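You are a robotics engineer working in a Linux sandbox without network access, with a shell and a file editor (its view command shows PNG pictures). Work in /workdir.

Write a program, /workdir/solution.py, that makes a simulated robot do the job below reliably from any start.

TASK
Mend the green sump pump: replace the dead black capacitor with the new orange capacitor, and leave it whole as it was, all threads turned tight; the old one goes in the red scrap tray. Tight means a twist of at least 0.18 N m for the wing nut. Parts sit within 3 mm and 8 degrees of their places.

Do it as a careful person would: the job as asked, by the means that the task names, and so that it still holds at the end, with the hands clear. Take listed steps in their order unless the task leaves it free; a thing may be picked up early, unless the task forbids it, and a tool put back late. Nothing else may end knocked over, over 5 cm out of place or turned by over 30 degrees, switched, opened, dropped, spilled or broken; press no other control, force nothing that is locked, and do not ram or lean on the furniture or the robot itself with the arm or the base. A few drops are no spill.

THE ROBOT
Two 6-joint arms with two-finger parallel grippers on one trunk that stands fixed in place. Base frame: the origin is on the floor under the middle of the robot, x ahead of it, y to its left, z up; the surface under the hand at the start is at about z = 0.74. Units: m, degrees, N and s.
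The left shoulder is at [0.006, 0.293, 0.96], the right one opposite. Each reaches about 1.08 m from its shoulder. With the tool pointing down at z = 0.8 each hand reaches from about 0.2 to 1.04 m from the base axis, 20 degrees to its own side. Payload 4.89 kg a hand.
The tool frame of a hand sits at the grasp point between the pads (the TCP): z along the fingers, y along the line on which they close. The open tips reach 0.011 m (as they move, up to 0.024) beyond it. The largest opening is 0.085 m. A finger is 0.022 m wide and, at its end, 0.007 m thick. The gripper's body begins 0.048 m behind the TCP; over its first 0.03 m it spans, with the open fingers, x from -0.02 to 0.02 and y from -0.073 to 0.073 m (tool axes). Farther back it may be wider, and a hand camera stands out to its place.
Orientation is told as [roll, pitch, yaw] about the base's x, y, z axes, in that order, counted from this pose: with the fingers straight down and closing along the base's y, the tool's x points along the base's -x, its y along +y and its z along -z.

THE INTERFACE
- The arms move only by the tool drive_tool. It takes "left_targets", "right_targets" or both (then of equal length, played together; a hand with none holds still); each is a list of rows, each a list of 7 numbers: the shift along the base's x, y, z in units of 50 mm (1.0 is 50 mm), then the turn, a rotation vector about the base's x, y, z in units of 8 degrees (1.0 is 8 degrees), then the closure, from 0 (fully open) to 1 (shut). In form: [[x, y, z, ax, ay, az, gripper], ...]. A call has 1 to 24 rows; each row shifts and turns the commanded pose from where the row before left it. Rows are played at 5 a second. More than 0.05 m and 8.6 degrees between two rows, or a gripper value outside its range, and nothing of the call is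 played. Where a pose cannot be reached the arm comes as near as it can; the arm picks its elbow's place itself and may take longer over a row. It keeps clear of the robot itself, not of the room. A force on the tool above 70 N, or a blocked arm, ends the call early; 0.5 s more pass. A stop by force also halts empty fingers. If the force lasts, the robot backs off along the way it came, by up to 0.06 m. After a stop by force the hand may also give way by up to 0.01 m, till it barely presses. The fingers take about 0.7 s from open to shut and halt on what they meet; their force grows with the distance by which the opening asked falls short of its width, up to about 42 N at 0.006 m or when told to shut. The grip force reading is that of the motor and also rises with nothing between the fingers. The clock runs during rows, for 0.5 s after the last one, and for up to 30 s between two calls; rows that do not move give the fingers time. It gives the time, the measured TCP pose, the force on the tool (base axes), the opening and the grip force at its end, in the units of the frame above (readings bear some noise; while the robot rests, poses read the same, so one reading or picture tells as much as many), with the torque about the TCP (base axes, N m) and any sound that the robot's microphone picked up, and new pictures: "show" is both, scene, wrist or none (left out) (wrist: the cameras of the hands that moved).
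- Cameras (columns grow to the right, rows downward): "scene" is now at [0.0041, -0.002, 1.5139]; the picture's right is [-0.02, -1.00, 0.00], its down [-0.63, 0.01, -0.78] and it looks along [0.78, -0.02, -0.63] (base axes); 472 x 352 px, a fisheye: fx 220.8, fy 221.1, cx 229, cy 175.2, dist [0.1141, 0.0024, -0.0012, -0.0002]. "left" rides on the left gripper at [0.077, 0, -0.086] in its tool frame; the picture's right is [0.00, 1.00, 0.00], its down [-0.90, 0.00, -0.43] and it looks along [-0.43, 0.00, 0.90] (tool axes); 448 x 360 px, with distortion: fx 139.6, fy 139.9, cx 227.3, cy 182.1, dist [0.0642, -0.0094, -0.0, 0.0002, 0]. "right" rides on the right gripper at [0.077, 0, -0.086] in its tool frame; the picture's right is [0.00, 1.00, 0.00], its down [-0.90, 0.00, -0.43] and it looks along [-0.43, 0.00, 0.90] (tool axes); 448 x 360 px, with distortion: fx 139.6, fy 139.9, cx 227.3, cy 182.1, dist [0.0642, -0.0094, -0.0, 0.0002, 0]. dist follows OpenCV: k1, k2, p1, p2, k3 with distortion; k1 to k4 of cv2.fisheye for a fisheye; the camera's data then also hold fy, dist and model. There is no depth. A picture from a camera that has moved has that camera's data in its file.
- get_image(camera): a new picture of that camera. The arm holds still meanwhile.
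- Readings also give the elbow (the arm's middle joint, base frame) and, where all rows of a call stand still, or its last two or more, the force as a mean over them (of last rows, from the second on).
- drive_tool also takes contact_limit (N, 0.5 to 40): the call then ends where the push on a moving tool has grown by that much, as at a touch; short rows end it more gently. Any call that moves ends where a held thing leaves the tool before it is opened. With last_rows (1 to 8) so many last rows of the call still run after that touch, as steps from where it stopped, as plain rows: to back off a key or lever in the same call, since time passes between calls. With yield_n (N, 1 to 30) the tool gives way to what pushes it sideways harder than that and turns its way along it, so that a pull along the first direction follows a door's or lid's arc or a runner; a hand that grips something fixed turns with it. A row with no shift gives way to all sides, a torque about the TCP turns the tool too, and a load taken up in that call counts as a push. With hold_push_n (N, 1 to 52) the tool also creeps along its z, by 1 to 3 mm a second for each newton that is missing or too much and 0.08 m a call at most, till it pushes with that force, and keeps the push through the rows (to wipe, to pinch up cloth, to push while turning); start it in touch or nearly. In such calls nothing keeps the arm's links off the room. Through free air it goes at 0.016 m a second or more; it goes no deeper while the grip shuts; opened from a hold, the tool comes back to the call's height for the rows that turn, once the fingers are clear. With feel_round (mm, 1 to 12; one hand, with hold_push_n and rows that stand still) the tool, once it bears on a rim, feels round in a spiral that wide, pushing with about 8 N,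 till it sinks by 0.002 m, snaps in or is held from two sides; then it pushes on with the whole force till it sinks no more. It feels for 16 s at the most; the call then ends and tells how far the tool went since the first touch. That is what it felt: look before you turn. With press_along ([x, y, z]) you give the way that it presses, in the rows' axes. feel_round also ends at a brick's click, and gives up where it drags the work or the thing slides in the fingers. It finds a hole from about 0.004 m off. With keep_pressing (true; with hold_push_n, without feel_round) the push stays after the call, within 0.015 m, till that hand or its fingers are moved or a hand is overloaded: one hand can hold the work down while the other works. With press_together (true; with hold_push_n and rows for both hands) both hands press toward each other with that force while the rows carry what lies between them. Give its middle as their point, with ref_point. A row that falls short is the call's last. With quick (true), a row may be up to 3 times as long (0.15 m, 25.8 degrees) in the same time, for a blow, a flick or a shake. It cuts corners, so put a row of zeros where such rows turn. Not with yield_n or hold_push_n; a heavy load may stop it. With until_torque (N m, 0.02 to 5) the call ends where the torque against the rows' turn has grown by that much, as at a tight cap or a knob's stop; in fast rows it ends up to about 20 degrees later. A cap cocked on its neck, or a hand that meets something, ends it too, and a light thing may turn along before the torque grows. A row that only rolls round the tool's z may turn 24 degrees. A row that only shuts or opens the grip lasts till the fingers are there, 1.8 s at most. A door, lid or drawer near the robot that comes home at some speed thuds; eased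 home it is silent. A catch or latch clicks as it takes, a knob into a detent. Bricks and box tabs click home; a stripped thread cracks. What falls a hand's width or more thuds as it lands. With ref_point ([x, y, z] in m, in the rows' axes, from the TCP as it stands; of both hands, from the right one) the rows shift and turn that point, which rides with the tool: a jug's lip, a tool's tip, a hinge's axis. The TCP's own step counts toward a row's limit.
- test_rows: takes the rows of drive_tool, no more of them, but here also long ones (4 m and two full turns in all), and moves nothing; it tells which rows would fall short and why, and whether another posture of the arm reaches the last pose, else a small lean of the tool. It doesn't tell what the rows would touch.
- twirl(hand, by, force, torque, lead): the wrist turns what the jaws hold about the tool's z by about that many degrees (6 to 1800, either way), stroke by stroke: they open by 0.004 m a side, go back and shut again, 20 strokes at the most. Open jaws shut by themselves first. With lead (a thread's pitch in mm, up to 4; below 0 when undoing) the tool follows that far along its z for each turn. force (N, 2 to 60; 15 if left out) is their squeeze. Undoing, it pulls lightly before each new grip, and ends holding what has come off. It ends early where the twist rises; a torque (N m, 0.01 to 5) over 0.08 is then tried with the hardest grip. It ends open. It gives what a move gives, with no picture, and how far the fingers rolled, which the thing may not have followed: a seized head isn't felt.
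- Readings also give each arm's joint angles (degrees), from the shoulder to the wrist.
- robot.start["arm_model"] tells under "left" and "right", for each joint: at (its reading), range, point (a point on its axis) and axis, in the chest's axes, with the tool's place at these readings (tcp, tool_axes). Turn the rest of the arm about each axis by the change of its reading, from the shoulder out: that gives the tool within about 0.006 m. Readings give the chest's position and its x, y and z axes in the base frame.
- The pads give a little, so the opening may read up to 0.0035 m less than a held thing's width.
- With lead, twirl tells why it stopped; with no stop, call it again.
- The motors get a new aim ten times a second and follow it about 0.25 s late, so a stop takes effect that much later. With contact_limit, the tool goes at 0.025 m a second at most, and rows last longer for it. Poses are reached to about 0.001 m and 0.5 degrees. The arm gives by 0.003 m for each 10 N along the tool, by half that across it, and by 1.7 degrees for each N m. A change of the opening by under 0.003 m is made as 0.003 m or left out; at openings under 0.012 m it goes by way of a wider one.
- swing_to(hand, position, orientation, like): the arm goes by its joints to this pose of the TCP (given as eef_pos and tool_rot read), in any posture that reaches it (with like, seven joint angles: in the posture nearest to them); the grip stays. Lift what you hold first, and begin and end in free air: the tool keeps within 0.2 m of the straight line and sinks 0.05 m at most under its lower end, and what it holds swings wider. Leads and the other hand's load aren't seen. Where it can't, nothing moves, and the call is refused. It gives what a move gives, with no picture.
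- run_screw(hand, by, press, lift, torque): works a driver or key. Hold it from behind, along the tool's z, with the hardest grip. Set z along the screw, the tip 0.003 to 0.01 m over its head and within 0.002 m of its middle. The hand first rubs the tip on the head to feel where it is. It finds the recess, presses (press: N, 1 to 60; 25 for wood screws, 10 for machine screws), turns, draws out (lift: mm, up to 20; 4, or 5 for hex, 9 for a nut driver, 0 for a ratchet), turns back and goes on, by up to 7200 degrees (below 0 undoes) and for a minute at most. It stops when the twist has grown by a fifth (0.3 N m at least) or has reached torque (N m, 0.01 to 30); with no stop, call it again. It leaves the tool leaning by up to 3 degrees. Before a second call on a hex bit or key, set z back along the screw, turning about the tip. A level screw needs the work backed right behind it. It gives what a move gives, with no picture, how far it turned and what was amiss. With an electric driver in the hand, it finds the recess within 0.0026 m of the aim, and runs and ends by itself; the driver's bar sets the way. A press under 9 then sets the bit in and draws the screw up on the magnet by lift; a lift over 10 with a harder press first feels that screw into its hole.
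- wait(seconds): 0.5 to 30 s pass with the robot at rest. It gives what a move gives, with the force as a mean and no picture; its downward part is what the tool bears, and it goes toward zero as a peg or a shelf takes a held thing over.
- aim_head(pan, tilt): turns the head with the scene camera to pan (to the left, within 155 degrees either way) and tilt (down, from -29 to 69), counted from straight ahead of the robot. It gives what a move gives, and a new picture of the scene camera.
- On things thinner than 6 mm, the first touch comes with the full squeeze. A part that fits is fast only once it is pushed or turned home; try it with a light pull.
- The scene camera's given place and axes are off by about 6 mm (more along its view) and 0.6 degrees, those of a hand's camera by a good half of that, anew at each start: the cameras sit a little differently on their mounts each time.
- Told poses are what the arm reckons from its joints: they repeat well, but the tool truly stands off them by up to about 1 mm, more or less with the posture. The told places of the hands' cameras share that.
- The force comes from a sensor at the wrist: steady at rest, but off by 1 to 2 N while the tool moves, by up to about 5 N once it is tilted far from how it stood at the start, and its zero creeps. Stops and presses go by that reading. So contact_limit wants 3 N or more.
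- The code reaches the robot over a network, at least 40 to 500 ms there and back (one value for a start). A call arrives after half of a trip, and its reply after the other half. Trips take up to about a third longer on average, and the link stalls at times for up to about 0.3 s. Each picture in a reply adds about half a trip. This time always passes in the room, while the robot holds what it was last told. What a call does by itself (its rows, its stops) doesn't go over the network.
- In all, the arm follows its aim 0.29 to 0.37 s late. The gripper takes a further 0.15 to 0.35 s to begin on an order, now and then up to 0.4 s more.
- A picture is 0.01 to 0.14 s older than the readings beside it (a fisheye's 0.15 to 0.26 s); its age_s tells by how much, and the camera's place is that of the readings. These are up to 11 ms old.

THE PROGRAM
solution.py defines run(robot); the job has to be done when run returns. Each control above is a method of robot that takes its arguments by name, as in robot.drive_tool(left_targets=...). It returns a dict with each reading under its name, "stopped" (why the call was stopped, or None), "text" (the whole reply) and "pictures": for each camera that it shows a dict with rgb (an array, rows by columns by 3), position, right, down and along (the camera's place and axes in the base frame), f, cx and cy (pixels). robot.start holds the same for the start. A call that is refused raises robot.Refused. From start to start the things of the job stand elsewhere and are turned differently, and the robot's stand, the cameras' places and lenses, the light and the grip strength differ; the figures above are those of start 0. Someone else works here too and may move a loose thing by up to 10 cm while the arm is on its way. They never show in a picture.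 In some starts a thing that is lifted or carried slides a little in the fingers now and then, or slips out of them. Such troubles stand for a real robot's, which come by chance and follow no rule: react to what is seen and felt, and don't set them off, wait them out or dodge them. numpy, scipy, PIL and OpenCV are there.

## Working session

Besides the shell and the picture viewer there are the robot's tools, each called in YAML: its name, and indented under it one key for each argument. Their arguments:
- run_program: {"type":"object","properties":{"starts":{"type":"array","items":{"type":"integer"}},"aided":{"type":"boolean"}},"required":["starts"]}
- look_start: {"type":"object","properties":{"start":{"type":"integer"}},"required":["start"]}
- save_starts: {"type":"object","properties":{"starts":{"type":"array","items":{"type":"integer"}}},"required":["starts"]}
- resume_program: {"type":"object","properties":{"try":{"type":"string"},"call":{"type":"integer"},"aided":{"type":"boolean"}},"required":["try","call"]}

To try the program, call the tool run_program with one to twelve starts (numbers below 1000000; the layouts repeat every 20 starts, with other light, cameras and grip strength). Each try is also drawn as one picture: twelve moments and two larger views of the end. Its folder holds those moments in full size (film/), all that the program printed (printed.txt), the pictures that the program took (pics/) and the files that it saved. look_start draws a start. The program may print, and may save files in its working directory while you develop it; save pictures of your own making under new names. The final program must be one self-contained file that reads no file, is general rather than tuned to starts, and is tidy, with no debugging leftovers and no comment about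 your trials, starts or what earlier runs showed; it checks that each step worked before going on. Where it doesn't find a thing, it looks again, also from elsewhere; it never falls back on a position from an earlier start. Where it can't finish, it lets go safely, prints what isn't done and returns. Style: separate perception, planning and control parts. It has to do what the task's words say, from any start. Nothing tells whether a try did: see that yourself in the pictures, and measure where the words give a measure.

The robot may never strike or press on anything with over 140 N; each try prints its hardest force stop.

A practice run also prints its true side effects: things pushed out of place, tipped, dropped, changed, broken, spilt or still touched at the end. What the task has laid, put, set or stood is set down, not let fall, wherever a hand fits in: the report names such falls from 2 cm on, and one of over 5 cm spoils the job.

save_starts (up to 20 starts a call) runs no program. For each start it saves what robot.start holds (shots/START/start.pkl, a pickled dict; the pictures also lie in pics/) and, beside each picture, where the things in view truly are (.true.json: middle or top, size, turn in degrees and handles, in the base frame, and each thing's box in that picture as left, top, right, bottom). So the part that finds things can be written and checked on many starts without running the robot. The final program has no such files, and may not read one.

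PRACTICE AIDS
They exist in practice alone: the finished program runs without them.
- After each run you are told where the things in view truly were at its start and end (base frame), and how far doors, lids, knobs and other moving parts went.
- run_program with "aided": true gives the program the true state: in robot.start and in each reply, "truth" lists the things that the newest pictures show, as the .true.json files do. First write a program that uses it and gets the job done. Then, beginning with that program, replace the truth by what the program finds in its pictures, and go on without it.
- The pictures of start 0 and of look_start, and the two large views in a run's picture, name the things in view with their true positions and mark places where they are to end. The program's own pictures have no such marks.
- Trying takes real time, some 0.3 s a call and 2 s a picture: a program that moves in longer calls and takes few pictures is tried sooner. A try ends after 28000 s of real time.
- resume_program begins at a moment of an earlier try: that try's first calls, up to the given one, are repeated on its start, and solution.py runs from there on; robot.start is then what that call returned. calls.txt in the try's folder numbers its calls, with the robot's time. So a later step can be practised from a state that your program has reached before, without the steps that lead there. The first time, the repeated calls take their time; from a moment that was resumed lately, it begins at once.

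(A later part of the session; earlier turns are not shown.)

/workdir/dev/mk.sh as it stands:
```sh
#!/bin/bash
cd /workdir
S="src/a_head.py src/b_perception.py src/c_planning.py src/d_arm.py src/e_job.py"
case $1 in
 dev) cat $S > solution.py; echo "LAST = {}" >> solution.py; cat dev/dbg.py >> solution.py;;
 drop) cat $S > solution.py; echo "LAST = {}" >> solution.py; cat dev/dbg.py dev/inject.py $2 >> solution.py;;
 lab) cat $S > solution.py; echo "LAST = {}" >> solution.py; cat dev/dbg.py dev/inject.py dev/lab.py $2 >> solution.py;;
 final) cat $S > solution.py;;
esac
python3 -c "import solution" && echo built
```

```bash
cd /workdir && cat src/d_arm.py
```

```text
# ======================================================================================
# Control: one arm
# ======================================================================================

class Arm:
    """Queues rows for one arm, plays them, and keeps track of the pose that was commanded."""

    def __init__(self, robot, side):
        self.robot, self.side = robot, side
        self.reply = robot.start
        self.rows = []
        self.opening = FULL_OPENING
        self.camera_shifts = []
        self._adopt_readings()

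    def reading(self, name):
        return np.asarray(self.reply[f'{self.side}_{name}'], float)

    @property
    def pos(self):
        return self.reading('eef_pos')

    @property
    def axes(self):
        return Rotation.from_euler('xyz', self.reading('tool_rot'), degrees=True).as_matrix() @ tool_axes(0.0)

    @property
    def width(self):
        return float(self.reading('width'))

    @property
    def force(self):
        return self.reading('ft_force')

    @property
    def twist(self):
        """Torque with which a held thing resists being turned clockwise."""
        return float(-self.reading('torque') @ self.axes[:, 2])

    @property
    def camera_shift(self):
        """How far the hand's camera has been found to sit off its told place, in the tool's frame."""
        return np.median(self.camera_shifts, axis=0) if self.camera_shifts else np.zeros(3)

    def holds(self, kind, snug):
        if kind.squeeze:
            return self.width < kind.width + 0.004 and self.reading('finger_force') > 0.6
        return abs(self.width - kind.width) < 0.004 if snug else self.width > 0.003

    def heard(self, sound):
        return any('heard' in line and sound in line for line in self.reply['text'].splitlines())

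    def _measured_attitude(self):
        axes = self.axes
        level = axes[:2, 2]
        lean = level / max(np.linalg.norm(level), 1e-9) * np.degrees(np.arccos(min(1.0, -axes[2, 2])))
        yaw = bearing((tool_axes(0.0, lean) @ tool_axes(0.0)).T @ -axes[:, 0])
        joint = self.reading('joint angles')[-1]
        rough = heading(self.side, self.pos - WRIST * axes[:, 2]) + (joint if self.side == 'left' else -joint)
        return rough + wrap(yaw - rough), lean

    def _adopt_readings(self):
        self.aim = self.pos
        self.yaw, self.lean = self._measured_attitude()

    def _follow_readings(self):
        """Lets the commanded pose differ from the measured one by no more than the arm's play."""
        yaw, lean = self._measured_attitude()
        self.aim = self.pos + np.clip(self.aim - self.pos, -0.0005, 0.0005)
        self.yaw = yaw + np.clip(self.yaw - yaw, -0.4, 0.4)
        self.lean = lean + np.clip(self.lean - lean, -0.2, 0.2)

    def _row(self, shift, turn):
        closure = min(1.0, max(0.0, 1 - self.opening / FULL_OPENING))
        self.rows.append([float(value) for value in (*(shift / 0.05), *(turn / 8), closure)])

    def pause(self, rows=1):
        for _ in range(rows):
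            self._row(np.zeros(3), np.zeros(3))
        return self

    def jaws(self, opening):
        opening = min(opening, FULL_OPENING)
        if opening != self.opening:
            self.opening = opening
            self.pause()
        return self

    def to(self, pos=None, step=0.04, yaw=None, lean=None):
        """Queues a straight move."""
        pos = self.aim if pos is None else np.asarray(pos, float)
        yaw = self.yaw if yaw is None else yaw
        lean = self.lean if lean is None else np.asarray(lean, float)
        turn = abs(yaw - self.yaw) + np.linalg.norm(lean - self.lean)
        count = int(np.ceil(max(np.linalg.norm(pos - self.aim) / step, turn / 8, 1e-6)))
        before = tool_axes(self.yaw, self.lean)
        for share in np.arange(1, count + 1) / count:
            after = tool_axes(self.yaw + (yaw - self.yaw) * share, self.lean + (lean - self.lean) * share)
            self._row((pos - self.aim) / count, Rotation.from_matrix(after @ before.T).as_rotvec(degrees=True))
            before = after
        self.aim, self.yaw, self.lean = pos, yaw, lean
        return self

    def roll(self, yaw, step=23.5):
        """Queues a turn about the tool's own axis."""
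        count = int(np.ceil(abs(yaw - self.yaw) / step))
        for _ in range(count):
            self._row(np.zeros(3), -tool_axes(0.0, self.lean)[:, 2] * (yaw - self.yaw) / count)
        self.yaw = yaw
        return self

    def play(self, loaded=False, **options):
        """Plays what is queued. Tells what ended it early: 'touch', 'twist', 'empty', 'force' or None."""
        rows, self.rows = self.rows, []
        for first in range(0, len(rows), 24):
            self.reply = self.robot.drive_tool(**{f'{self.side}_targets': rows[first:first + 24]}, **options)
            reason = self.reply['stopped']
            if reason:
                self._adopt_readings()
                for words, name in (('as was asked', 'touch'), ('torque grew', 'twist'), ('left the tool', 'empty')):
                    if words in reason:
                        return name
                return 'force'
        if not loaded:
            self._follow_readings()
        return None

    def legal_yaw(self, yaw, tcp, lean=(0.0, 0.0)):
        """The same yaw, counted within the wrist's range at this place."""
        middle = heading(self.side, tcp - WRIST * tool_axes(0.0, lean)[:, 2])
        return middle + float(np.clip(wrap(yaw - middle), -ROLL_RANGE, ROLL_RANGE))

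    def look(self):
        picture = self.robot.get_image(camera=self.side)['pictures'][self.side]
        return View(picture, self.axes @ self.camera_shift)
```

```bash
cd /workdir && sed -n 1,330p src/e_job.py
```

```text
# ======================================================================================
# Control: the steps of the job
# ======================================================================================

ATTEMPTS = 7              # at one step
FORK_GAP = 0.008          # jaws this far apart drive the wings and leave the nut free to climb
FORK_TIPS = 0.0135
FORK_SLACK = 12.0
FORK_OPEN = 0.040
NUDGES = [(0.0, 0.0)] + [tuple(radius * unit(angle)[:2]) for radius, angles in
                         ((0.0009, (0, 180, 90, 270)), (0.0013, (45, 225, 135, 315)), (0.0021, range(0, 360, 45)))
                         for angle in angles]


@dataclass
class Load:
    """A part in the fingers: the grasp that took it, and its foot and axes in the tool's frame."""
    part: Part
    grasp: Grasp
    snug: bool
    offset: np.ndarray
    axes: np.ndarray


class Job:
    def __init__(self, robot):
        self.robot = robot
        self.arms = {side: Arm(robot, side) for side in ARM_AXIS}
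        self.bench = self.main = self.load = None
        self.arm = self.arms['left']
        self.nuts = [Part(NUT, fitted=True) for _ in range(3)]
        self.cover, self.bar, self.cap, self.old = (Part(kind, fitted=True) for kind in (COVER, BAR, CAP, OLD))
        self.new, self.tray = Part(NEW), Part(TRAY)
        self.parts = [*self.nuts, self.cover, self.bar, self.cap, self.old, self.new]
        self.misses = []

    def steps(self):
        """The job in the order of the pump's leaflet, as (name, method, part)."""
        nuts = list(enumerate(self.nuts, 1))
        return [('find the pump, the new capacitor and the tray', self.survey, None),
                *((f'take off wing nut {number}', self.remove, nut) for number, nut in nuts),
                *((f'take off the {part.kind.name}', self.remove, part) for part in (self.cover, self.bar, self.cap)),
                ('put the dead capacitor in the tray', self.scrap, self.old),
                *((f'fit the {part.kind.name}', self.refit, part) for part in (self.new, self.cap, self.bar, self.cover)),
                *((f'fit and tighten wing nut {number}', self.refit, nut) for number, nut in nuts),
                ('check that the dead capacitor is in the tray', self.check_tray, self.old)]

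    # ---------------------------------------------------------------- moving about

    def use(self, side):
        """Goes on with that arm, once the other one is out of its way."""
        if side != self.arm.side:
            self.rest()
            self.arm = self.arms[side]
        return self.arm

    def rest(self):
        self.travel(REST[self.arm.side], 0.0)

    def travel(self, tcp, yaw, lean=(0.0, 0.0), opening=None):
        """Moves to a pose by way of a height that clears everything between."""
        arm, load, side = self.arm, self.load, self.arm.side
        hang, skip = (max(0.03, np.linalg.norm(load.offset)), load.part) if load else (0.03, None)
        step, roll_step = (0.03, 14.0) if load else (0.045, 23.5)
        yaw, axes = arm.legal_yaw(yaw, tcp, lean), tool_axes(yaw, lean)
        top = self.bench.cruise_height(arm.aim, tcp, hang, skip) if self.bench else tcp[2]
        for point in column(side, arm.aim, arm.axes, top)[1:]:
            arm.to(point, step)
        descent = column(side, tcp, axes, top)[::-1]
        leans = upright(arm.lean), upright(lean)
        ends = [within_reach(side, point, tool_axes(0.0, tilt)) for point, tilt in zip((arm.aim, descent[0]), leans)]
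        middles = [heading(side, end - WRIST * tool_axes(0.0, tilt)[:, 2]) for end, tilt in zip(ends, leans)]
        if np.any(leans[0] != arm.lean):
            arm.to(ends[0], step, lean=leans[0])
        arm.roll(float(np.clip(yaw, max(middles) - ROLL_RANGE, min(middles) + ROLL_RANGE)), roll_step)
        if opening is not None:
            arm.jaws(opening)
        arm.pause().to(ends[1], step, lean=leans[1]).roll(yaw, roll_step).to(descent[0], step, lean=lean)
        options = {}
        if self.bench and self.bench.cramped(side, descent[1:], axes, max(arm.opening, arm.width), skip):
            self.expect_free(arm.pause().play())
            options = {'contact_limit': 8.0}
        for point in descent[1:]:
            arm.to(point, step)
        self.expect_free(arm.pause().play(**options))
        if np.linalg.norm(arm.pos - tcp) > 0.002:
            self.expect_free(arm.to(tcp, 0.02, yaw, lean).pause().play(contact_limit=8.0))
            if np.linalg.norm(arm.pos - tcp) > 0.004:
                raise Mishap('the arm fell short of its goal')

    def rise(self, height):
        arm = self.arm
        self.expect_free(arm.to(within_reach(arm.side, arm.aim + UP * height, arm.axes), 0.012).pause().play())

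    def holding(self):
        return self.load is not None and self.arm.holds(self.load.part.kind, self.load.snug)

    def expect_free(self, stop):
        if self.load and (stop == 'empty' or not self.holding()):
            raise Mishap(f'the {self.load.part.kind.name} left the fingers')
        if stop and stop != 'empty':
            raise Mishap('the hand met something on its way')

    def lower(self, tcp, limit, beyond=0.0, careful=()):
        """Goes down to tcp, and so far beyond it, slowly at the heights careful. Tells whether it touched."""
        arm = self.arm
        bottom = tcp[2] - beyond
        arm.to(at_height(tcp, arm.aim[2]))
        while arm.aim[2] > bottom + 1e-6:
            near = any(-0.004 < arm.aim[2] - tcp[2] - height < 0.008 for height in careful)
            arm.to(at_height(tcp, max(bottom, arm.aim[2] - (0.0012 if near else 0.004))))
        stop = arm.pause().play(contact_limit=limit)
        self.expect_free(None if stop == 'touch' else stop)
        return stop == 'touch'

    # ---------------------------------------------------------------- looking

    def survey(self, _):
        """Finds the pump and measures its wing nuts, then finds the new capacitor and the tray."""
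        for side in ARM_AXIS:
            self.use(side)
        self.rest()
        views = self.find_closed_pump()
        bench = self.bench
        self.main = nearest_side(*(nut.home for nut in self.nuts))
        self.use(self.main)
        for nut in self.nuts:
            looks = self.look_closely(nut, bench.pump_grasp(self.main, nut))
            self.measure(nut, looks)
            views += [view for view, _ in looks]
        studs = [nut.pos for nut in self.nuts]
        self.place_pump(*stud_circle(studs))
        for nut, stud in zip(self.nuts, studs):
            nut.pos, nut.home = stud, at_height(stud, TABLE + NUT.seat)
        bench.views = views
        for part in (self.new, self.tray):
            _, best, _ = best_pair([seen for view in views for seen in self.spot(view, part, *bench.landings(part)[0])])
            if best:
                part.adopt(best)
            else:
                self.search(part)

    def find_closed_pump(self):
        """Looks for the pump with the head, and then from above. Gives the views that were taken."""
        views = []
        for pan, tilt in ((0, 48), (30, 48), (-30, 48), (0, 30), (0, 65)):
            views.append(View(self.robot.aim_head(pan=pan, tilt=tilt)['pictures']['scene']))
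            rough = find_pump(views[-1])
            if rough is None:
                continue
            self.bench = Bench(rough, self.parts, self.tray)
            arm = self.use(nearest_side(rough + (STUD_CIRCLE, 0.0, 0.0)))
            for aside, yaw in ((0.0, 0.0), (0.05, 40.0), (-0.05, -40.0)):
                self.travel(within_reach(arm.side, rough + (0.0, aside, 0.31), tool_axes(0.0)), yaw, opening=FULL_OPENING)
                views.append(arm.look())
                pose = pump_pose(views[-1], rough)
                if pose:
                    self.place_pump(*pose)
                    return views
            self.rest()
        raise Failure('the pump was not found')

    def place_pump(self, centre, yaw):
        bench = self.bench
        bench.centre, bench.yaw = centre, yaw
        for part in self.parts:
            part.home = bench.stud(self.nuts.index(part), NUT.seat) if part.kind is NUT else centre + UP * part.kind.seat
            if part.fitted and part.kind is NUT:
                part.pos = at_height(part.home, TABLE + NUT_TIGHT + PITCH * min(part.turns, STUD_TURNS))
            elif part.fitted:
                part.pos, part.yaw = part.home, yaw + 90

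    def spot(self, view, part, near, radius):
        """Sightings of the part about near. Those count for less that are where it was sought in vain."""
        found = [seen for seen in sightings(view, part, near, radius) if part.fitted or self.bench.admits(view, seen, part)]
        for seen, (missed, place) in product(found, self.misses):
            if missed is part and np.linalg.norm(seen.middle - place) < 0.025:
                seen.agreement -= 0.15
        return found

    def sight(self, part, near, radius):
        """Takes a picture, and the part's pose from it. Tells whether it shows the part about near."""
        seen = first(self.spot(self.arm.look(), part, near, radius))
        if seen:
            part.adopt(seen)
        return seen is not None

    def look_closely(self, part, grasp):
        """Views of a part from just above it, with the tool's axes: from two sides where there is room."""
        arm = self.arm
        stance = grasp if upright(grasp.lean).any() else Grasp(grasp.side, grasp.yaw)
        end = arm.legal_yaw(stance.yaw, stance.over(part), stance.lean)
        start = arm.legal_yaw(end + 180, stance.over(part), stance.lean)
        if not self.bench.room_to_roll(part, stance, start, end):
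            self.travel(grasp.over(part), grasp.yaw, grasp.lean, grasp.opening(part))
            return [(arm.look(), arm.axes)]
        self.travel(stance.over(part), start, stance.lean, part.kind.opening)
        one = (arm.look(), arm.axes)
        self.expect_free(arm.roll(end).pause(2).play())
        return [one, (arm.look(), arm.axes)]

    def measure(self, part, looks):
        """Takes a part's pose from close views; with two, the camera's offset cancels.

        Tells whether the part lies about as it was thought to.
        """
        arm, before = self.arm, replace(part)
        near, radius = (part.base, 0.02) if part.aloft else (self.bench.floor(part.middle), 0.15)
        found = [self.spot(view, part, near, radius) for view, _ in looks]
        if not any(found):
            raise Mishap(f'the {part.kind.name} is not where it was')
        best = max((seen[0] for seen in found if seen), key=lambda seen: seen.agreement)
        _, *pair = best_pair([seen for some in found for seen in some if flat_distance(seen.middle, best.middle) < 0.025])
        if pair[0]:
            axes = [looks[seen in found[1]][1] for seen in pair]
            best, offset = merged(pair[0], axes[0], pair[1], axes[1])
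            if np.linalg.norm(arm.camera_shift - offset) < 0.009 and (part.fitted or not part.aloft and not best.tilt):
                arm.camera_shifts.append(arm.camera_shift - offset)
        part.adopt(best)
        turned = abs(wrap(part.yaw - before.yaw, part.period)) if part.period else 0.0
        return flat_distance(part.middle, before.middle) < 0.015 and part.tilt == before.tilt and turned < 25

    def search(self, part):
        """Looks the bench over from above, from one place after another, till two pictures agree on the part."""
        seen = []
        for number, (tcp, yaw) in enumerate(self.bench.lookouts(self.arm.side)):
            self.travel(tcp, yaw, opening=None if self.load else FULL_OPENING)
            view = self.arm.look()
            for near, radius in self.bench.landings(part):
                seen += self.spot(view, part, near, radius)
            merit, best, other = best_pair(seen)
            if merit > 0.95 - 0.045 * number:
                part.adopt(triangulated(best, other) if best.aloft else best)
                return
        raise Failure(f'the {part.kind.name} was not found')

    def load_sag(self):
        arm, load = self.arm, self.load
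        return sag(arm.look(), load.part.kind, arm.pos + arm.axes @ load.offset, arm.axes @ load.axes, -UP)

    # ---------------------------------------------------------------- handling parts

    def grip(self, part, grasp):
        """Lowers the open jaws around a part and shuts them on it. On the pump, they feel for what it lies on."""
        arm, kind, tcp, opening = self.arm, part.kind, grasp.on(part), grasp.opening(part)
        yaw = arm.legal_yaw(grasp.yaw, tcp, grasp.lean)
        if abs(yaw - arm.yaw) > 20 or np.linalg.norm(grasp.lean - arm.lean) > 10 or flat_distance(tcp, arm.pos) > 0.03:
            self.travel(grasp.over(part), yaw, grasp.lean, opening)
        self.expect_free(arm.jaws(opening).to(at_height(tcp, arm.aim[2]), yaw=yaw, lean=grasp.lean).play())
        unsure = 0.008 if part.aloft and not part.fitted else 0.0
        if self.lower(tcp, 5.0, beyond=unsure):
            if arm.pos[2] > tcp[2] + unsure - 0.001:
                raise Mishap(f'the fingers met something above the {kind.name}')
            arm.to(arm.aim + UP * (fingertip_reach(kind.width) - fingertip_reach(opening) + 0.002))
        snug = grasp.snug(part) and not unsure
        arm.jaws(kind.squeeze).pause(2).play(loaded=True)
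        if not arm.holds(kind, snug):
            raise Mishap(f'the fingers did not close on the {kind.name}')
        held = replace(part, yaw=grasp.yaw + 180 * round(wrap(part.yaw - grasp.yaw) / 180) if snug else part.yaw)
        offset = arm.axes.T @ (held.middle - arm.pos) * (1, 0, 1) - grasp.axes.T @ (held.middle - held.pos)
        self.load = Load(part, grasp, snug, offset, grasp.axes.T @ held.axes)

    def lift(self):
        """Draws the held part straight up, clear of where it sat."""
        arm, part = self.arm, self.load.part
        start = arm.aim
        arm.to(start + UP * min(0.012, part.kind.entry + 0.006), 0.003)
        arm.to(start + UP * (part.kind.draw if part.aloft else 0.03), 0.012)
        stop = arm.play() if self.load.snug else arm.play(contact_limit=12.0)
        part.fitted = False
        if stop == 'touch':
            self.load = None
            raise Mishap(f'the {part.kind.name} is caught on something')
        self.expect_free(stop)

    def take(self, part, plan):
        """Measures a part and grips it, on the route that plan() gives. Gives that route, or None."""
        route = plan()
        for _ in range(5):
            if route is None:
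                return None
            self.use(route.take.side)
            settled = part.fitted or self.measure(part, self.look_closely(part, route.take))
            route = route if part.fitted else plan()
            if settled and route and route.take.side == self.arm.side:
                self.grip(part, route.take)
                return route
        raise Mishap(f'the {part.kind.name} did not keep still')

    def carry(self, route, height):
        """Brings the held part that high over its goal. Gives the TCP at which it would rest there."""
        load, grasp = self.load, route.put
        axes = grasp.axes @ load.axes
        foot = route.goal + UP * foot_height(load.part.kind, axes) - axes[:, 2] * (0.5, 0.5, 0.0) * load.part.kind.height
        tcp = foot - grasp.axes @ load.offset
        self.travel(tcp + UP * height, grasp.yaw, grasp.lean)
        return tcp

    def release(self):
        """Opens the jaws and draws them up off the part."""
        arm, load, self.load = self.arm, self.load, None
        kind = load.part.kind
        arm.jaws(max(kind.opening, arm.width + 0.015)).pause().play()
        self.rise(kind.height - kind.tips + 0.02)

    def set_down(self, route):
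        """Sets the held part down at the route's goal, and looks how it has come to rest."""
        part = self.load.part
        if route is None:
            raise Failure(f'no place was found for the {part.kind.name}')
        tcp = self.carry(route, 0.03)
        if not self.lower(tcp, 6.0 if part.kind is COVER else 3.5, beyond=0.02, careful=[0.0]):
            raise Mishap(f'the {part.kind.name} found nothing to stand on')
        part.adopt(Pose(part.kind, route.goal, bearing(self.arm.axes @ self.load.axes[:, 1]) - 90))
        self.release()
        if abs(route.put.pitch) > STEEP:
            self.travel(within_reach(route.put.side, route.goal + UP * 0.11, tool_axes(0.0)), route.put.yaw)
        if not self.sight(part, route.goal, 0.06):
            raise Mishap(f'the {part.kind.name} is not where it was set down')

    def put_aside(self):
        """Sets the held part down on a free spot."""
        part, grasp = self.load.part, self.load.grasp
        self.set_down(self.bench.plan_set_down(part, grasp, self.bench.parking_places(part, {grasp.side, self.main})))

    def park(self, part, next_side):
        """Brings a part to a free spot at which that arm can take it up."""
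        sides = [self.main] if part.fitted else sorted(ARM_AXIS, key=lambda side: side != nearest_side(part.pos))
        route = self.take(part, lambda: self.bench.plan_parking(part, sides, next_side))
        if route is None:
```

```bash
cd /workdir && sed -n 331,620p src/e_job.py
```

```text
            raise Mishap(f'no way was found to move the {part.kind.name}')
        self.lift()
        self.set_down(route)

    def fetch(self, part, plan, side):
        """Grips a part on the route that plan() gives. Where there is none, it first parks the part for that arm."""
        for _ in range(9):
            route = self.take(part, plan)
            if route:
                return route
            self.park(part, side)
        raise Failure(f'no way was found to bring the {part.kind.name} to its place')

    def feel_in(self, tcp):
        """Lowers the held part into its seat, and feels around for the way in if it bears on a rim."""
        arm, kind = self.arm, self.load.part.kind
        free_force = arm.force
        for nudge in NUDGES:
            goal = tcp + (*nudge, 0.0)
            for _ in range(4):
                touched = self.lower(goal, 6.0 if kind is COVER else 4.0, beyond=0.007, careful=[kind.entry, 0.0])
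                if not touched and not kind.squeeze:
                    raise Mishap(f'the {kind.name} found no seat')
                if arm.pos[2] - tcp[2] < kind.play:
                    return
                push = (arm.force - free_force)[:2]
                if np.linalg.norm(push) < 1.0:
                    break
                goal = at_height(arm.pos[:2] + push / np.linalg.norm(push) * 0.0007, tcp[2])
            self.expect_free(arm.to(at_height(arm.aim, tcp[2] + kind.entry + 0.003), 0.004).play())
        raise Mishap(f'the {kind.name} did not go in')

    def touch_top(self, part, grasp):
        """Lowers the shut fingers on a part in the pump, and notes its height. Tells whether it is there."""
        top = grasp.tcp(0.0, part.home, part.kind.height + grasp.corner)
        self.arm.jaws(0.0).play()
        there = self.lower(top, 4.0, beyond=0.005, careful=[0.002]) and self.arm.pos[2] > top[2] - 0.0025
        if there:
            part.pos = part.home + UP * (self.arm.pos[2] - top[2])
        return there

    def press_home(self, part, grasp):
        """Pushes a part into its seat, and checks that it is there; the clamp bar has to snap."""
        arm, kind = self.arm, part.kind
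        free_force = arm.force[2]
        if not self.touch_top(part, grasp):
            raise Mishap(f'the {kind.name} is not in the pump')
        start, snapped = arm.pos[2], False
        for _ in range(16 if part.pos[2] - part.home[2] < kind.entry - 0.001 else 0):
            arm.to(arm.aim - UP * 0.002, 0.001).pause().play(loaded=True)
            snapped = arm.heard('snap')
            if snapped or arm.force[2] - free_force > kind.press:
                break
        sunk = start - arm.pos[2]
        part.pos = part.pos - UP * sunk
        self.rise(arm.pos[2] - arm.aim[2] + 0.02)
        if part.pos[2] - part.home[2] > 0.002 or (kind is BAR and not snapped and sunk < 0.0009):
            raise Mishap(f'the {kind.name} did not go home')
        part.pos = part.home

    # ---------------------------------------------------------------- wing nuts

    @staticmethod
    def fork(nut, grasp, turns_out):
        """TCP that brings the jaws to the height of the wings of a nut that is so many turns out."""
        foot = at_height(nut.home, TABLE + NUT_TIGHT + PITCH * np.clip(turns_out, 0.0, STUD_TURNS - 1))
        return grasp.tcp(NUT.width, foot, FORK_TIPS)

    def stroke(self, yaw, step=23.5, torque=None):
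        """Rolls to this yaw with the wings between the jaws. Tells whether a rising twist ended it."""
        options = {'until_torque': torque} if torque else {}
        for _ in range(4):
            stop = self.arm.jaws(FORK_GAP).roll(yaw, step).pause().play(loaded=True, contact_limit=12.0, **options)
            if stop in ('twist', None):
                return stop == 'twist'
            if stop != 'empty':
                raise Mishap('the hand met something at a wing nut')
        return False

    def wind_back(self, tcp, yaw, lean, opening=FORK_OPEN):
        """Opens the jaws and rolls them round the standing nut."""
        self.expect_free(self.arm.jaws(opening).roll(yaw).to(tcp, lean=lean).play())

    def unscrew(self, nut):
        """Turns a wing nut off its thread, and lifts it off the stud."""
        arm, grasp = self.use(self.main), self.bench.pump_grasp(self.main, nut)
        low, high = heading(arm.side, nut.home) + np.array([-ROLL_RANGE, ROLL_RANGE])
        self.travel(grasp.over(nut), low + (nut.yaw + 90 - low) % 180, grasp.lean, FORK_OPEN)
        if not self.spot(arm.look(), nut, nut.pos, 0.006):
            raise Mishap('a wing nut is not where it was')
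        if self.lower(self.fork(nut, grasp, nut.turns), 5.0):
            raise Mishap('the fingers met something above a wing nut')
        wings = arm.yaw
        if nut.turns == 0:
            self.stroke(arm.yaw + 35, 7.0)
        for extra in range(8):
            to_go = max(0.0, (STUD_TURNS - 0.3 + extra / 2 - nut.turns) * 360)
            to_go += (grasp.yaw + 90 - wings - to_go + 1) % 180 - 1
            while to_go > 1:
                if wings > high - FORK_SLACK - 1:
                    wings -= 360
                    self.wind_back(self.fork(nut, grasp, nut.turns + 0.5), low, grasp.lean)
                end = max(low, min(high, wings + to_go + FORK_SLACK))
                if self.stroke(end, torque=0.25):
                    raise Mishap('a wing nut jams')
                turned, wings = end - FORK_SLACK - wings, end - FORK_SLACK
                to_go -= turned
                nut.turns += turned / 360
            self.wind_back(arm.aim, arm.legal_yaw(grasp.yaw, nut.home), grasp.lean, NUT.opening)
            nut.pos, nut.yaw = nut.home, grasp.yaw
            self.grip(nut, grasp)
            stop = arm.to(arm.aim + UP * 0.009, 0.002).play(contact_limit=7.0)
            if stop != 'touch':
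                self.expect_free(stop)
                self.lift()
                return
            self.load = None
            wings = low + (wings - low) % 180
            arm.jaws(NUT.opening).to(self.fork(nut, grasp, nut.turns), 0.01).roll(wings).play()
        raise Failure('a wing nut does not come off')

    def tighten(self, nut, grasp):
        """Runs a nut that sits on its stud down the thread, and turns it till the twist is high enough."""
        arm = self.arm
        low, high = heading(arm.side, nut.home) + np.array([-ROLL_RANGE, ROLL_RANGE])
        self.load, nut.turns = None, STUD_TURNS
        arm.jaws(NUT.opening).pause().play()
        arm.to(self.fork(nut, grasp, STUD_TURNS), 0.01).roll(high - (high - arm.yaw - 90) % 180).pause().play()
        zero, creep = arm.twist, 0.0
        while arm.twist - zero < TIGHT_TORQUE:
            if nut.turns < -4:
                nut.turns = STUD_TURNS
                raise Mishap('a wing nut turns without drawing tight')
            if arm.yaw < low + 1:
                back = 180.0 if creep > 0 else 2 * ROLL_RANGE
                self.wind_back(self.fork(nut, grasp, nut.turns - 0.5), arm.yaw + back, grasp.lean)
                nut.turns -= (-back % 180) / 360
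            before = arm.yaw
            if creep > 0 or arm.twist - zero > 0.1:
                self.stroke(max(low, before - 5), 2.5)
                creep -= 5
            elif self.stroke(low, 23.5 if nut.turns > 2 else 14.0, 0.12):
                creep = 60.0
            nut.turns -= (before - arm.yaw) / 360
        if nut.turns > 1.5:
            raise Mishap('a wing nut drew tight too soon')
        nut.pos, nut.turns = at_height(nut.home, TABLE + NUT_TIGHT), 0.0
        arm.jaws(FORK_OPEN).pause().play()
        self.expect_free(arm.to(grasp.over(nut), 0.012).pause().play())

    # ---------------------------------------------------------------- the steps

    def remove(self, part):
        if part.fitted and part.kind is NUT:
            self.unscrew(part)
            self.put_aside()
        elif part.aloft:
            self.park(part, self.main)

    def refit(self, part):
        """Puts a part into the pump and makes it fast. One that went in badly is taken out first."""
        self.remove(part)
        bench, kind = self.bench, part.kind

        def plan():
            return None if part.tilt else bench.plan_transfer(self.main, part, part.home, up_to(18 if kind is NUT else 6))

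        route = self.fetch(part, plan, self.main)
        before = self.load_sag()
        self.lift()
        tcp = self.carry(route, kind.entry + 0.016)
        slide = self.load_sag() - before
        self.feel_in(tcp + UP * slide if slide > 0.003 and kind is not BAR else tcp)
        part.fitted, part.pos = True, part.home
        if kind is NUT:
            self.tighten(part, route.put)
        else:
            part.yaw = bench.yaw + 90
            self.release()
            self.press_home(part, route.put)

    def find_tray(self):
        if not self.sight(self.tray, self.tray.pos, 0.15):
            self.search(self.tray)

    def scrap(self, old):
        """Sets the dead capacitor down in the middle of the tray."""
        bench = self.bench
        if bench.in_tray(old.middle):
            return

        def plan():
            sides = [self.main] if old.fitted else sorted(ARM_AXIS, key=lambda side: side != self.arm.side)
            goal = bench.floor(self.tray.pos)
            return first(bench.plan_transfer(side, old, goal, up_to(6 if old.fitted else 24)) for side in sides)

        route = self.fetch(old, plan, nearest_side(self.tray.pos))
        self.lift()
        self.carry(route, 0.09)
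        self.find_tray()
        route = bench.plan_set_down(old, route.put, [bench.floor(self.tray.pos)])
        if route is None:
            raise Mishap('the tray is out of reach')
        self.set_down(route)
        if not bench.in_tray(old.middle):
            raise Mishap('the dead capacitor is not in the tray')

    def check_tray(self, old):
        self.scrap(old)
        arm = self.use(nearest_side(self.tray.pos))
        self.travel(within_reach(arm.side, self.tray.pos + UP * 0.13, tool_axes(0.0)), 0.0, opening=FULL_OPENING)
        self.find_tray()
        if not self.sight(old, self.bench.floor(self.tray.pos), 0.07) or not self.bench.in_tray(old.middle):
            raise Mishap('the dead capacitor is not seen in the tray')

    # ---------------------------------------------------------------- when something goes wrong

    def persist(self, step, part):
        for attempt in range(ATTEMPTS):
            try:
                if attempt:
                    self.recover(part)
                return step(part)
            except Mishap as mishap:
                print(f'Trouble: {mishap}.')
        raise Failure('the trouble keeps coming back')

    def free_hand(self):
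        """Sets down what the hand still holds, or draws the open jaws away. Tells whether it held something."""
        arm = self.arm
        if self.holding():
            self.lift()
            self.put_aside()
            return True
        self.load = None
        arm.jaws(max(arm.width + 0.008, FORK_OPEN)).pause().play()
        self.rise(0.04)
        return False

    def recover(self, part):
        """Frees the hand, and finds out where the part now is."""
        slipped = self.load is not None
        if self.free_hand() or part is None:
            return
        if not slipped and not part.fitted:
            self.misses.append((part, part.middle))
        if not ((slipped or part.fitted) and self.sits_in_pump(part)):
            part.fitted = False
            self.search(part)

    def sits_in_pump(self, part):
        """Tells whether a part is in its seat or at the mouth of it. Small ones are looked for, the others felt for."""
        arm, kind = self.use(self.main), part.kind
        grasp = self.bench.pump_grasp(self.main, part)
        part.adopt(Pose(kind, part.home + UP * kind.entry, self.bench.yaw + 90))
        part.fitted = True
        self.travel(grasp.over(part), grasp.yaw, grasp.lean, kind.opening)
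        if kind not in (NUT, BAR):
            there = self.touch_top(part, grasp)
            self.rise(0.02)
            return there
        part.pos = part.home - UP * PITCH * (STUD_TURNS - np.clip(part.turns, 0, STUD_TURNS) if kind is NUT else 0.0)
        seen = first(self.spot(arm.look(), part, part.pos, 0.008))
        if seen and kind is NUT:
            part.yaw = seen.yaw
        return seen is not None and abs(wrap(seen.yaw - part.yaw, 180)) < 8

    def withdraw(self):
        """Leaves the hand empty and out of the way, as far as that can be done."""
        for action in [self.free_hand] * 2 * bool(self.load) + [self.free_hand, self.rest]:
            try:
                action()
            except (Mishap, Failure, self.robot.Refused) as trouble:
                print(f'Trouble: {trouble}.')


def run(robot):
    job = Job(robot)
    steps = job.steps()
    for done, (_, step, part) in enumerate(steps):
        try:
            job.persist(step, part)
        except (Failure, robot.Refused) as trouble:
            print(f'Stopped: {trouble}. Not done: ' + '; '.join(name for name, _, _ in steps[done:]) + '.')
            break
    else:
        print('The pump is mended.')
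    job.withdraw()
```

```bash
cd /workdir && cat dev/dbg.py dev/inject.py dev/one.py dev/lab.py dev/lab_nut.py dev/story.py dev/fin.py dev/looks.py; ls runs | tail -20; df -h . | tail -1
```

```text
# ---------------- dev-only logging wrapper
import inspect, pickle, traceback, time
class Spy:
    def __init__(s, robot):
        s._r=robot; s.start=robot.start; s.Refused=robot.Refused; s.log=[]; s.n=0
        LAST['truth']=robot.start.get('truth',[])
    def __getattr__(s, name):
        f=getattr(s._r,name)
        def call(**kw):
            tags=[]; fr=inspect.currentframe().f_back; part=None
            while fr and fr.f_code.co_name not in ('run','_run'):
                tags.append(fr.f_code.co_name); p=fr.f_locals.get('part') or fr.f_locals.get('nut') or fr.f_locals.get('old')
                if part is None and isinstance(p,Part): part=(p.kind.name,None if p.pos is None else p.pos.copy(),p.yaw,p.fitted,p.tilt)
                fr=fr.f_back
            s.n+=1
            res=f(**kw)
            LAST['truth']=res.get('truth',[])
            e={k:v for k,v in res.items() if k!='pictures'}
            e['pics']={c:{k:v for k,v in p.items() if k!='rgb'} for c,p in (res.get('pictures') or {}).items()}
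            e.update(n=s.n,fn=name,kw=kw,tags=tags[::-1],part=part)
            job=LAST.get('job')
            if job and job.load: e['load']=(job.load.part.kind.name,job.load.offset.copy())
            s.log.append(e)
            return res
        return call
_print=print
def print(*a): _print(*a, f"[n{LAST['spy'].n}]" if 'spy' in LAST else '')
_run=run
_init=Job.__init__
def _spy_init(self,robot):
    _init(self,robot); LAST['job']=self
Job.__init__=_spy_init
def run(robot):
    spy=LAST['spy']=Spy(robot); t0=time.process_time()
    try: _run(spy)
    except Exception: _print(traceback.format_exc(limit=-3)[-700:])
    finally:
        pickle.dump(spy.log,open('log.pkl','wb'))
        print('calls',spy.n,'t',max(e.get('t',0) for e in spy.log),'cpu',round(time.process_time()-t0,1))


# ---------------- dev-only: practice drops, to exercise the recovery
import zlib
def truth_of(part, truth):
    key={'wing nut':'wing nut','cover':'cover','clamp bar':'bar','cushion cap':'cushion','dead capacitor':'black','new capacitor':'orange'}[part.kind.name]
    return [t for t in truth if key in t['name']]
class Dropper:
    def __init__(s, robot, wanted):
        s._r=robot; s.start=robot.start; s.Refused=robot.Refused
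        s.rng=np.random.default_rng(zlib.crc32(np.asarray(robot.start['pictures']['scene']['rgb']).tobytes())+CONFIG.get('seed',0))
        s.wanted=wanted; s.load=None; s.left=None; s.count={}
    def __getattr__(s, name): return getattr(s._r,name)
    def drive_tool(s, **kw):
        job=LAST['job']; load=job.load
        key=[k for k in kw if k.endswith('_targets')][0]; rows=kw[key]
        tags=[]; fr=inspect.currentframe().f_back
        while fr: tags.append(fr.f_code.co_name); fr=fr.f_back
        if load is not s.load:
            s.load=load; s.left=None
            if load:
                k=s.count[load.part]=s.count.get(load.part,0)+1
                if s.wanted(s,job,load.part,k,tags): s.left=int(s.rng.integers(*CONFIG.get('rows',(0,16))))
        if load and s.left is not None and 'carry' in tags:
            moving=[i for i,r in enumerate(rows) if np.abs(r[:6]).max()>0.01]
            if s.left<len(moving) or len(rows)<24:
                k=moving[s.left%len(moving)]; s.left=None
                g=1-min(0.085,load.part.kind.width+0.014)/0.085
                rows=[r if i<k else r[:6]+[g] for i,r in enumerate((rows+[[0]*6+[g]]*4)[:min(24,k+4)])]
                res=s._r.drive_tool(**{key:rows})
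                res=s._r.drive_tool(**{key:[[0]*6+[kw[key][0][6]]]*2})
                res['stopped']='stopped in row 1: the held thing left the tool'
                print('DROP',load.part.kind.name)
                return res
            s.left-=len(moving)
        return s._r.drive_tool(**kw)
CONFIG={'seed':0}
TODO={'n':0}
def wanted(s,job,part,k,tags):
    if k>2 or TODO['n']>=5: return False
    p={'wing nut':0.4,'cover':0.0,'clamp bar':0.25,'cushion cap':0.4,'dead capacitor':0.5,'new capacitor':0.6}[part.kind.name]
    if part in TODO or s.rng.random()>p: return False
    TODO[part]=1; TODO['n']+=1
    return True
_outer=run
def run(robot):
    TODO.clear(); TODO['n']=0
    _outer(Dropper(robot,wanted))
# recovery lab: drop one kind of part again and again, and fetch it back each time
def truth_now(job,part):
    job.robot.aim_head(pan=0,tilt=48)
    c=[t for t in truth_of(part,LAST['truth']) if 'centre' in t and not (part.kind is NUT and t['centre'][2]>0.925 and t['tilt']<3)]
    return c[0] if c else None
def lab(robot):
    job=Job(robot); rng=np.random.default_rng(zlib.crc32(np.asarray(robot.start['pictures']['scene']['rgb']).tobytes())+CONFIG['seed'])
    job.persist(job.survey,None); b=job.bench
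    name=CONFIG['kinds'][int(rng.integers(len(CONFIG['kinds'])))]
    part={'nut':job.nuts[0],'new':job.new,'cap':job.cap,'bar':job.bar,'old':job.old,'cover':job.cover}[name]
    for p in job.parts[:{'nut':1,'new':0,'cover':4,'bar':5,'cap':6,'old':6}[name]]: job.persist(job.remove,p)
    def pick(part):
        if part.kind is OLD:
            if not part.fitted and b.in_tray(part.middle): part.pos=part.pos
            job.fetch(part,lambda:first(b.plan_transfer(s,part,b.floor(job.tray.pos),up_to(6 if part.fitted else 24)) for s in ([job.main] if part.fitted else ARM_AXIS)),job.main)
        else:
            job.remove(part)
            job.fetch(part,lambda:None if part.tilt else b.plan_transfer(job.main,part,part.home,up_to(18 if part.kind is NUT else 6)),job.main)
        job.lift()
    job.persist(pick,part)
    for trial in range(CONFIG['n']):
        ang=rng.uniform(110,250); r=rng.uniform(*CONFIG['r']); spot=b.centre+r*unit(ang); spot[0]=max(spot[0],0.42)
        arm=job.arm; h=rng.uniform(*CONFIG['h'])
        lean=rng.uniform(*CONFIG['lean'])*unit(arm.yaw)[:2]
        job.travel(at_height(spot,TABLE+max(h,0.26)),arm.yaw)
        if not b.cramped(arm.side,[at_height(spot,TABLE+h)],tool_axes(arm.yaw,lean),0.05,part): arm.to(at_height(spot,TABLE+h))
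        arm.to(lean=lean).pause().jaws(0.07).pause(6).play(); arm.to(arm.aim+UP*0.02).to(lean=(0,0)).play()
        n0=LAST['spy'].n; state=[]
        def step(part):
            if not state: state.append(1); raise Mishap('lab')
            if len(state)==1:
                c=[t for t in truth_of(part,LAST['truth']) if 'centre' in t and not (part.kind is NUT and t['centre'][2]>0.925 and t['tilt']<3)]
                t=min(c,key=lambda t:flat_distance(t['centre'],part.middle)) if c else None
                state.append(f"{name} n{n0} "+(f"at{np.round((np.array(t['centre'])-b.centre)*100).astype(int).tolist()} t{t['tilt']:.0f} err{flat_distance(t['centre'],part.middle)*1000:.0f} b{part.tilt}" if t else '?'))
            pick(part)
        del MSG[:]
        try: job.persist(step,part); res='ok'
        except Failure as f: res=f'FAIL {f}'
        c=[t for t in truth_of(part,LAST['truth']) if 'centre' in t]; t=min(c,key=lambda t:np.linalg.norm(np.array(t['centre'])-job.arm.pos)) if c else None
        _print(state[1] if len(state)>1 else f'{name} n{n0}',res,f"+{LAST['spy'].n-n0}",f"t{t['tilt']:.0f}" if t else '',' | '.join(MSG[1:]))
        if res!='ok': break
    job.withdraw()
MSG=[]
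def print(*a):
    if str(a[0]).startswith('calls'): return
    MSG.append(str(a[0]).replace('Trouble: ','').replace('the ','')[:-1]+f"@{LAST['spy'].n}")
_run=lab
CONFIG={'seed':0,'kinds':['nut'],'n':8,'r':(0.12,0.24),'h':(0.07,0.2),'lean':(-40,0)}
"""compact story: one line per phase, with the belief and the truth of the part"""
import sys,pickle,numpy as np
KEY={'wing nut':'wing nut','cover':'cover','clamp bar':'clamp bar','cushion cap':'cushion','dead capacitor':'black','new capacitor':'orange','scrap tray':'tray'}
L=pickle.load(open(f'/workdir/runs/{sys.argv[1]}/log.pkl','rb')); a,b=int(sys.argv[2]),int(sys.argv[3])
SKIP={'play','<lambda>','persist','refit','fetch','first','<genexpr>','remove','look','drive_tool','call','travel','pause','expect_free'}
prev=None; truth={}
rows=[]
for e in L:
    for t in e.get('truth',[]):
        if 'centre' in t: truth.setdefault(t['name'],{})
    if not a<=e['n']<=b: continue
    tag='/'.join(t for t in e['tags'] if t not in SKIP)[-30:]
    h='left' if 'left_targets' in e['kw'] else 'right' if 'right_targets' in e['kw'] else None
    s=f"{e['n']} {tag}"
    if h:
        f=lambda k,d=0,m=1:' '.join(f'{x*m:.{d}f}' for x in e[h+'_'+k])
        s+=f" {h[0]}[{f('eef_pos',0,1000)}] r[{f('tool_rot')}] w{e[h+'_width']*1000:.1f}"
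        if e['stopped']: s+=f" F[{f('ft_force')}] "+('touch' if 'as was asked' in e['stopped'] else e['stopped'][:70])
    if e['part'] and e['part'][1] is not None:
        n,p,yaw,fit,tilt=e['part']
        s+=f" B({p[0]*1000:.0f} {p[1]*1000:.0f} {p[2]*1000:.0f} y{yaw:.0f} t{tilt})"
        c=[t for t in e.get('truth',[]) if KEY[n] in t['name'] and 'centre' in t]
        if c:
            t=min(c,key=lambda t:np.linalg.norm(np.array(t['centre'])-p)); q=np.array(t['centre'])*1000
            s+=f" T({q[0]:.0f} {q[1]:.0f} {q[2]:.0f} y{t['yaw']:.0f} t{t['tilt']:.0f})"
    if h or not rows or rows[-1][0]!=tag:
        if rows and rows[-1][0]==tag and not rows[-1][2]: rows.pop()
        rows.append((tag,s,bool(h and e['stopped'])))
for r in rows: print(r[1])
"""end state of aided or unaided runs from the log"""
import sys,glob,os,pickle,numpy as np
for d in sorted(glob.glob('/workdir/runs/'+sys.argv[1])):
    if not os.path.exists(d+'/log.pkl'): continue
    L=pickle.load(open(d+'/log.pkl','rb')); last={}; C=None; nuts={}
    tw={}
    for e in L:
        for t in e.get('truth',[]):
            if 'centre' not in t: continue
            if 'cover' in t['name'] and C is None: C=np.array(t['centre'])
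            if 'wing nut' in t['name'] and C is not None:
                v=np.array(t['centre'])-C
                if abs(np.hypot(v[0]+0.012,v[1])-0.068)<0.008 and v[2]>0: nuts[round(np.degrees(np.arctan2(v[1],v[0]+0.012))/120)%3]=t['centre'][2]
            else: last[t['name']]=t
        if 'tighten' in e['tags'] and 'stroke' in e['tags']:
            h='left' if 'left_targets' in e['kw'] else 'right'
            k=tuple(np.round(np.array(e[h+'_eef_pos'][:2])/0.04).astype(int)); tw[e['part'] and tuple(np.round(e['part'][1][:2],2))]=e[h+'_torque'][2]
    s=os.path.basename(d)
    if C is not None:
        for k in ('orange','cushion','bar','cover'):
            t=[v for n,v in last.items() if k in n and ('clamp' in n or k!='bar')]
            if t: v=(np.array(t[0]['centre'])-C)*1000; s+=f" {k}({v[0]:.0f},{v[1]:.0f},{v[2]:.0f};{t[0]['tilt']:.0f})"
        s+=' nuts '+str(sorted(nuts.values()))
    print(s,'twist',[round(x,2) for x in tw.values()],'snap',sum('snap' in e.get('text','') for e in L),'crack',sum('crack' in e.get('text','') for e in L),'thud',sum('thud' in e.get('text','') for e in L))
"""python3 dev/looks.py run n1,n2,... : crops about the true part with the best fit from the current source"""
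import sys; sys.path.insert(0,'/workdir/dev')
from per import *
run=sys.argv[1]; ns=[int(x) for x in sys.argv[2].split(',')]
D=[e for e in index(run) if e['n'] in ns]; ims=[]
for e in D:
    p=pic(e); v=View(p); kind=KINDS[e['part'][0]]
    c=[t for t in e['truth'] if NAMES[kind.name] in t['name'] and 'centre' in t]
    t=min(c,key=lambda t:np.linalg.norm(np.array(t['centre'])-e['part'][1])) if c else None
    mid=np.array(t['centre']) if t else e['part'][1]
    near=at_height(mid,t['foot_top_z'][0] if t and t['foot_top_z'][0]>0.743 else TABLE)
    S=sightings(v,Part(kind,tilt=e['part'][4]),near,0.04)
    print(e['n'],t and (t['centre'],t['yaw'],t['tilt']),[(np.round((s.middle-mid)*1000).astype(int).tolist(),round(s.yaw),s.tilt,round(s.quality,2),round(s.agreement,2)) for s in S[:4]])
    ims.append(cv2.resize(p['rgb'],(300,300),interpolation=cv2.INTER_AREA))
    s=S[0] if S else Pose(kind,mid); r=max(20,1.5*max(kind.height,2*kind.radius)*140/np.linalg.norm(mid-v.origin)*0.8)
    ims+= [overlay(p,v,kind,s,r,300,str(e['n'])),overlay(p,v,kind,s,r,300,'',SHAPES[kind][-1][0])]
sheet(ims,min(6,len(ims)) if len(ims)>6 else 3,'/workdir/tmp/v.png')
025_start48
025_start60
026_start118
026_start119
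026_start120
026_start121
026_start122
026_start123
027_start118
027_start119
027_start120
027_start121
027_start122
027_start123
028_start112
029_start112
030_start124
030_start125
030_start126
030_start127
/dev/vda        252G  3.2G   78G   4% /
```

```bash
cd /workdir && dev/mk.sh dev && rm -rf tmp/src_031 && cp -r src tmp/src_031
```

```text
built
```

run_program:
  starts: [142,130,131,138,139,141]
  aided: true

```text
start 142: the program ran to its end; ended at 1070 s after 393 calls; force stops 0; side effects: none; picture: runs/031_start142/film.png
truly, at the start (base frame, m): new orange capacitor middle [0.813, 0.031, 0.767], turned 0.0 degrees; sump pump cover middle [0.707, 0.02, 0.918], turned -90.0 degrees; wing nut middle [0.763, 0.02, 0.93], turned -90.0 degrees; wing nut middle [0.661, 0.079, 0.93], turned -90.0 degrees; wing nut middle [0.661, -0.039, 0.93], turned -90.0 degrees; red scrap tray top [0.637, 0.235, 0.744], turned -74.0 degrees
truly, at the end (base frame, m): sump pump cover middle [0.708, 0.019, 0.918], turned -90.0 degrees; wing nut middle [0.661, 0.079, 0.93], turned 23.0 degrees; dead black capacitor middle [0.638, 0.236, 0.771], turned -90.0 degrees; red scrap tray top [0.637, 0.235, 0.744], turned -74.0 degrees
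Trouble: the new capacitor left the fingers. [n172]
The pump is mended. [n390]
calls 393 t 1069.7 cpu 17.0 [n393]

start 130: the program ran to its end; ended at 1032 s after 400 calls; force stops 0; side effects: none; picture: runs/031_start130/film.png
truly, at the start (base frame, m): new orange capacitor middle [0.832, -0.022, 0.767], turned 156.0 degrees; sump pump cover middle [0.657, -0.03, 0.918], turned -90.0 degrees; wing nut middle [0.713, -0.03, 0.93], turned -90.0 degrees; wing nut middle [0.611, 0.029, 0.93], turned -90.0 degrees; wing nut middle [0.611, -0.089, 0.93], turned -90.0 degrees; red scrap tray top [0.686, 0.174, 0.744], turned -66.0 degrees
truly, at the end (base frame, m): sump pump cover middle [0.657, -0.029, 0.918], turned -90.0 degrees; wing nut middle [0.611, 0.029, 0.93], turned 19.0 degrees; dead black capacitor middle [0.687, 0.172, 0.771], turned -45.0 degrees; red scrap tray top [0.686, 0.174, 0.744], turned -66.0 degrees
Trouble: the cover left the fingers. [n119]
The pump is mended. [n397]
calls 400 t 1031.7 cpu 14.0 [n400]

start 131: the program ran to its end; ended at 962 s after 374 calls; force stops 0; side effects: none; picture: runs/031_start131/film.png
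truly, at the start (base frame, m): new orange capacitor middle [0.739, -0.133, 0.767], turned -141.0 degrees; sump pump cover middle [0.657, 0.02, 0.918], turned -90.0 degrees; wing nut middle [0.713, 0.02, 0.93], turned -90.0 degrees; wing nut middle [0.611, 0.079, 0.93], turned -90.0 degrees; wing nut middle [0.611, -0.039, 0.93], turned -90.0 degrees; red scrap tray top [0.733, 0.256, 0.744], turned -119.0 degrees; casing tube middle [0.655, 0.43, 0.809], turned -90.0 degrees
truly, at the end (base frame, m): sump pump cover middle [0.657, 0.019, 0.918], turned -90.0 degrees; wing nut middle [0.611, 0.079, 0.93], turned -1.0 degrees; wing nut middle [0.611, -0.039, 0.93], turned -54.0 degrees; dead black capacitor middle [0.734, 0.257, 0.771], turned -135.0 degrees; red scrap tray top [0.733, 0.256, 0.744], turned -119.0 degrees
The pump is mended. [n371]
calls 374 t 962.1 cpu 14.3 [n374]

start 138: the program ran to its end; ended at 973 s after 372 calls; force stops 0; side effects: none; picture: runs/031_start138/film.png
truly, at the start (base frame, m): new orange capacitor middle [0.63, -0.112, 0.767], turned 58.0 degrees; sump pump cover middle [0.757, -0.03, 0.918], turned -90.0 degrees; wing nut middle [0.711, 0.029, 0.93], turned -90.0 degrees; wing nut middle [0.711, -0.089, 0.93], turned -90.0 degrees; red scrap tray top [0.8, 0.154, 0.744], turned -66.0 degrees
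truly, at the end (base frame, m): sump pump cover middle [0.757, -0.03, 0.918], turned -90.0 degrees; dead black capacitor middle [0.8, 0.153, 0.771], turned -150.0 degrees; red scrap tray top [0.8, 0.154, 0.744], turned -66.0 degrees
The pump is mended. [n369]
calls 372 t 973.2 cpu 13.1 [n372]

start 139: the program ran to its end; ended at 951 s after 356 calls; force stops 0; side effects: none; picture: runs/031_start139/film.png
truly, at the start (base frame, m): new orange capacitor middle [0.492, -0.009, 0.767], turned 99.0 degrees; sump pump cover middle [0.607, -0.08, 0.918], turned -90.0 degrees; wing nut middle [0.663, -0.08, 0.93], turned -90.0 degrees; wing nut middle [0.561, -0.021, 0.93], turned -90.0 degrees; wing nut middle [0.561, -0.139, 0.93], turned -90.0 degrees; red scrap tray top [0.517, 0.131, 0.744], turned -87.0 degrees; leaflet middle [0.803, -0.38, 0.873], turned -92.0 degrees; green sump pump middle [0.603, -0.092, 0.836], turned -90.0 degrees
truly, at the end (base frame, m): sump pump cover middle [0.606, -0.08, 0.918], turned -90.0 degrees; wing nut middle [0.561, -0.021, 0.93], turned 22.0 degrees; wing nut middle [0.561, -0.139, 0.93], turned -80.0 degrees; dead black capacitor middle [0.517, 0.131, 0.771], turned -90.0 degrees; red scrap tray top [0.517, 0.131, 0.744], turned -87.0 degrees; casing tube middle [0.605, 0.33, 0.809], turned -90.0 degrees
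The pump is mended. [n353]
calls 356 t 951.3 cpu 13.2 [n356]

start 141: the program ran to its end; ended at 1080 s after 370 calls; force stops 0; side effects: none; picture: runs/031_start141/film.png
truly, at the start (base frame, m): new orange capacitor middle [0.725, -0.151, 0.767], turned 35.0 degrees; sump pump cover middle [0.807, 0.02, 0.918], turned -90.0 degrees; wing nut middle [0.863, 0.02, 0.93], turned -90.0 degrees; wing nut middle [0.761, 0.079, 0.93], turned -90.0 degrees; wing nut middle [0.761, -0.039, 0.93], turned -90.0 degrees; red scrap tray top [0.796, 0.273, 0.744], turned -68.0 degrees
truly, at the end (base frame, m): sump pump cover middle [0.808, 0.02, 0.918], turned -90.0 degrees; dead black capacitor middle [0.796, 0.274, 0.771], turned -45.0 degrees; red scrap tray top [0.796, 0.273, 0.744], turned -68.0 degrees
The pump is mended. [n367]
calls 370 t 1079.7 cpu 13.9 [n370]
```

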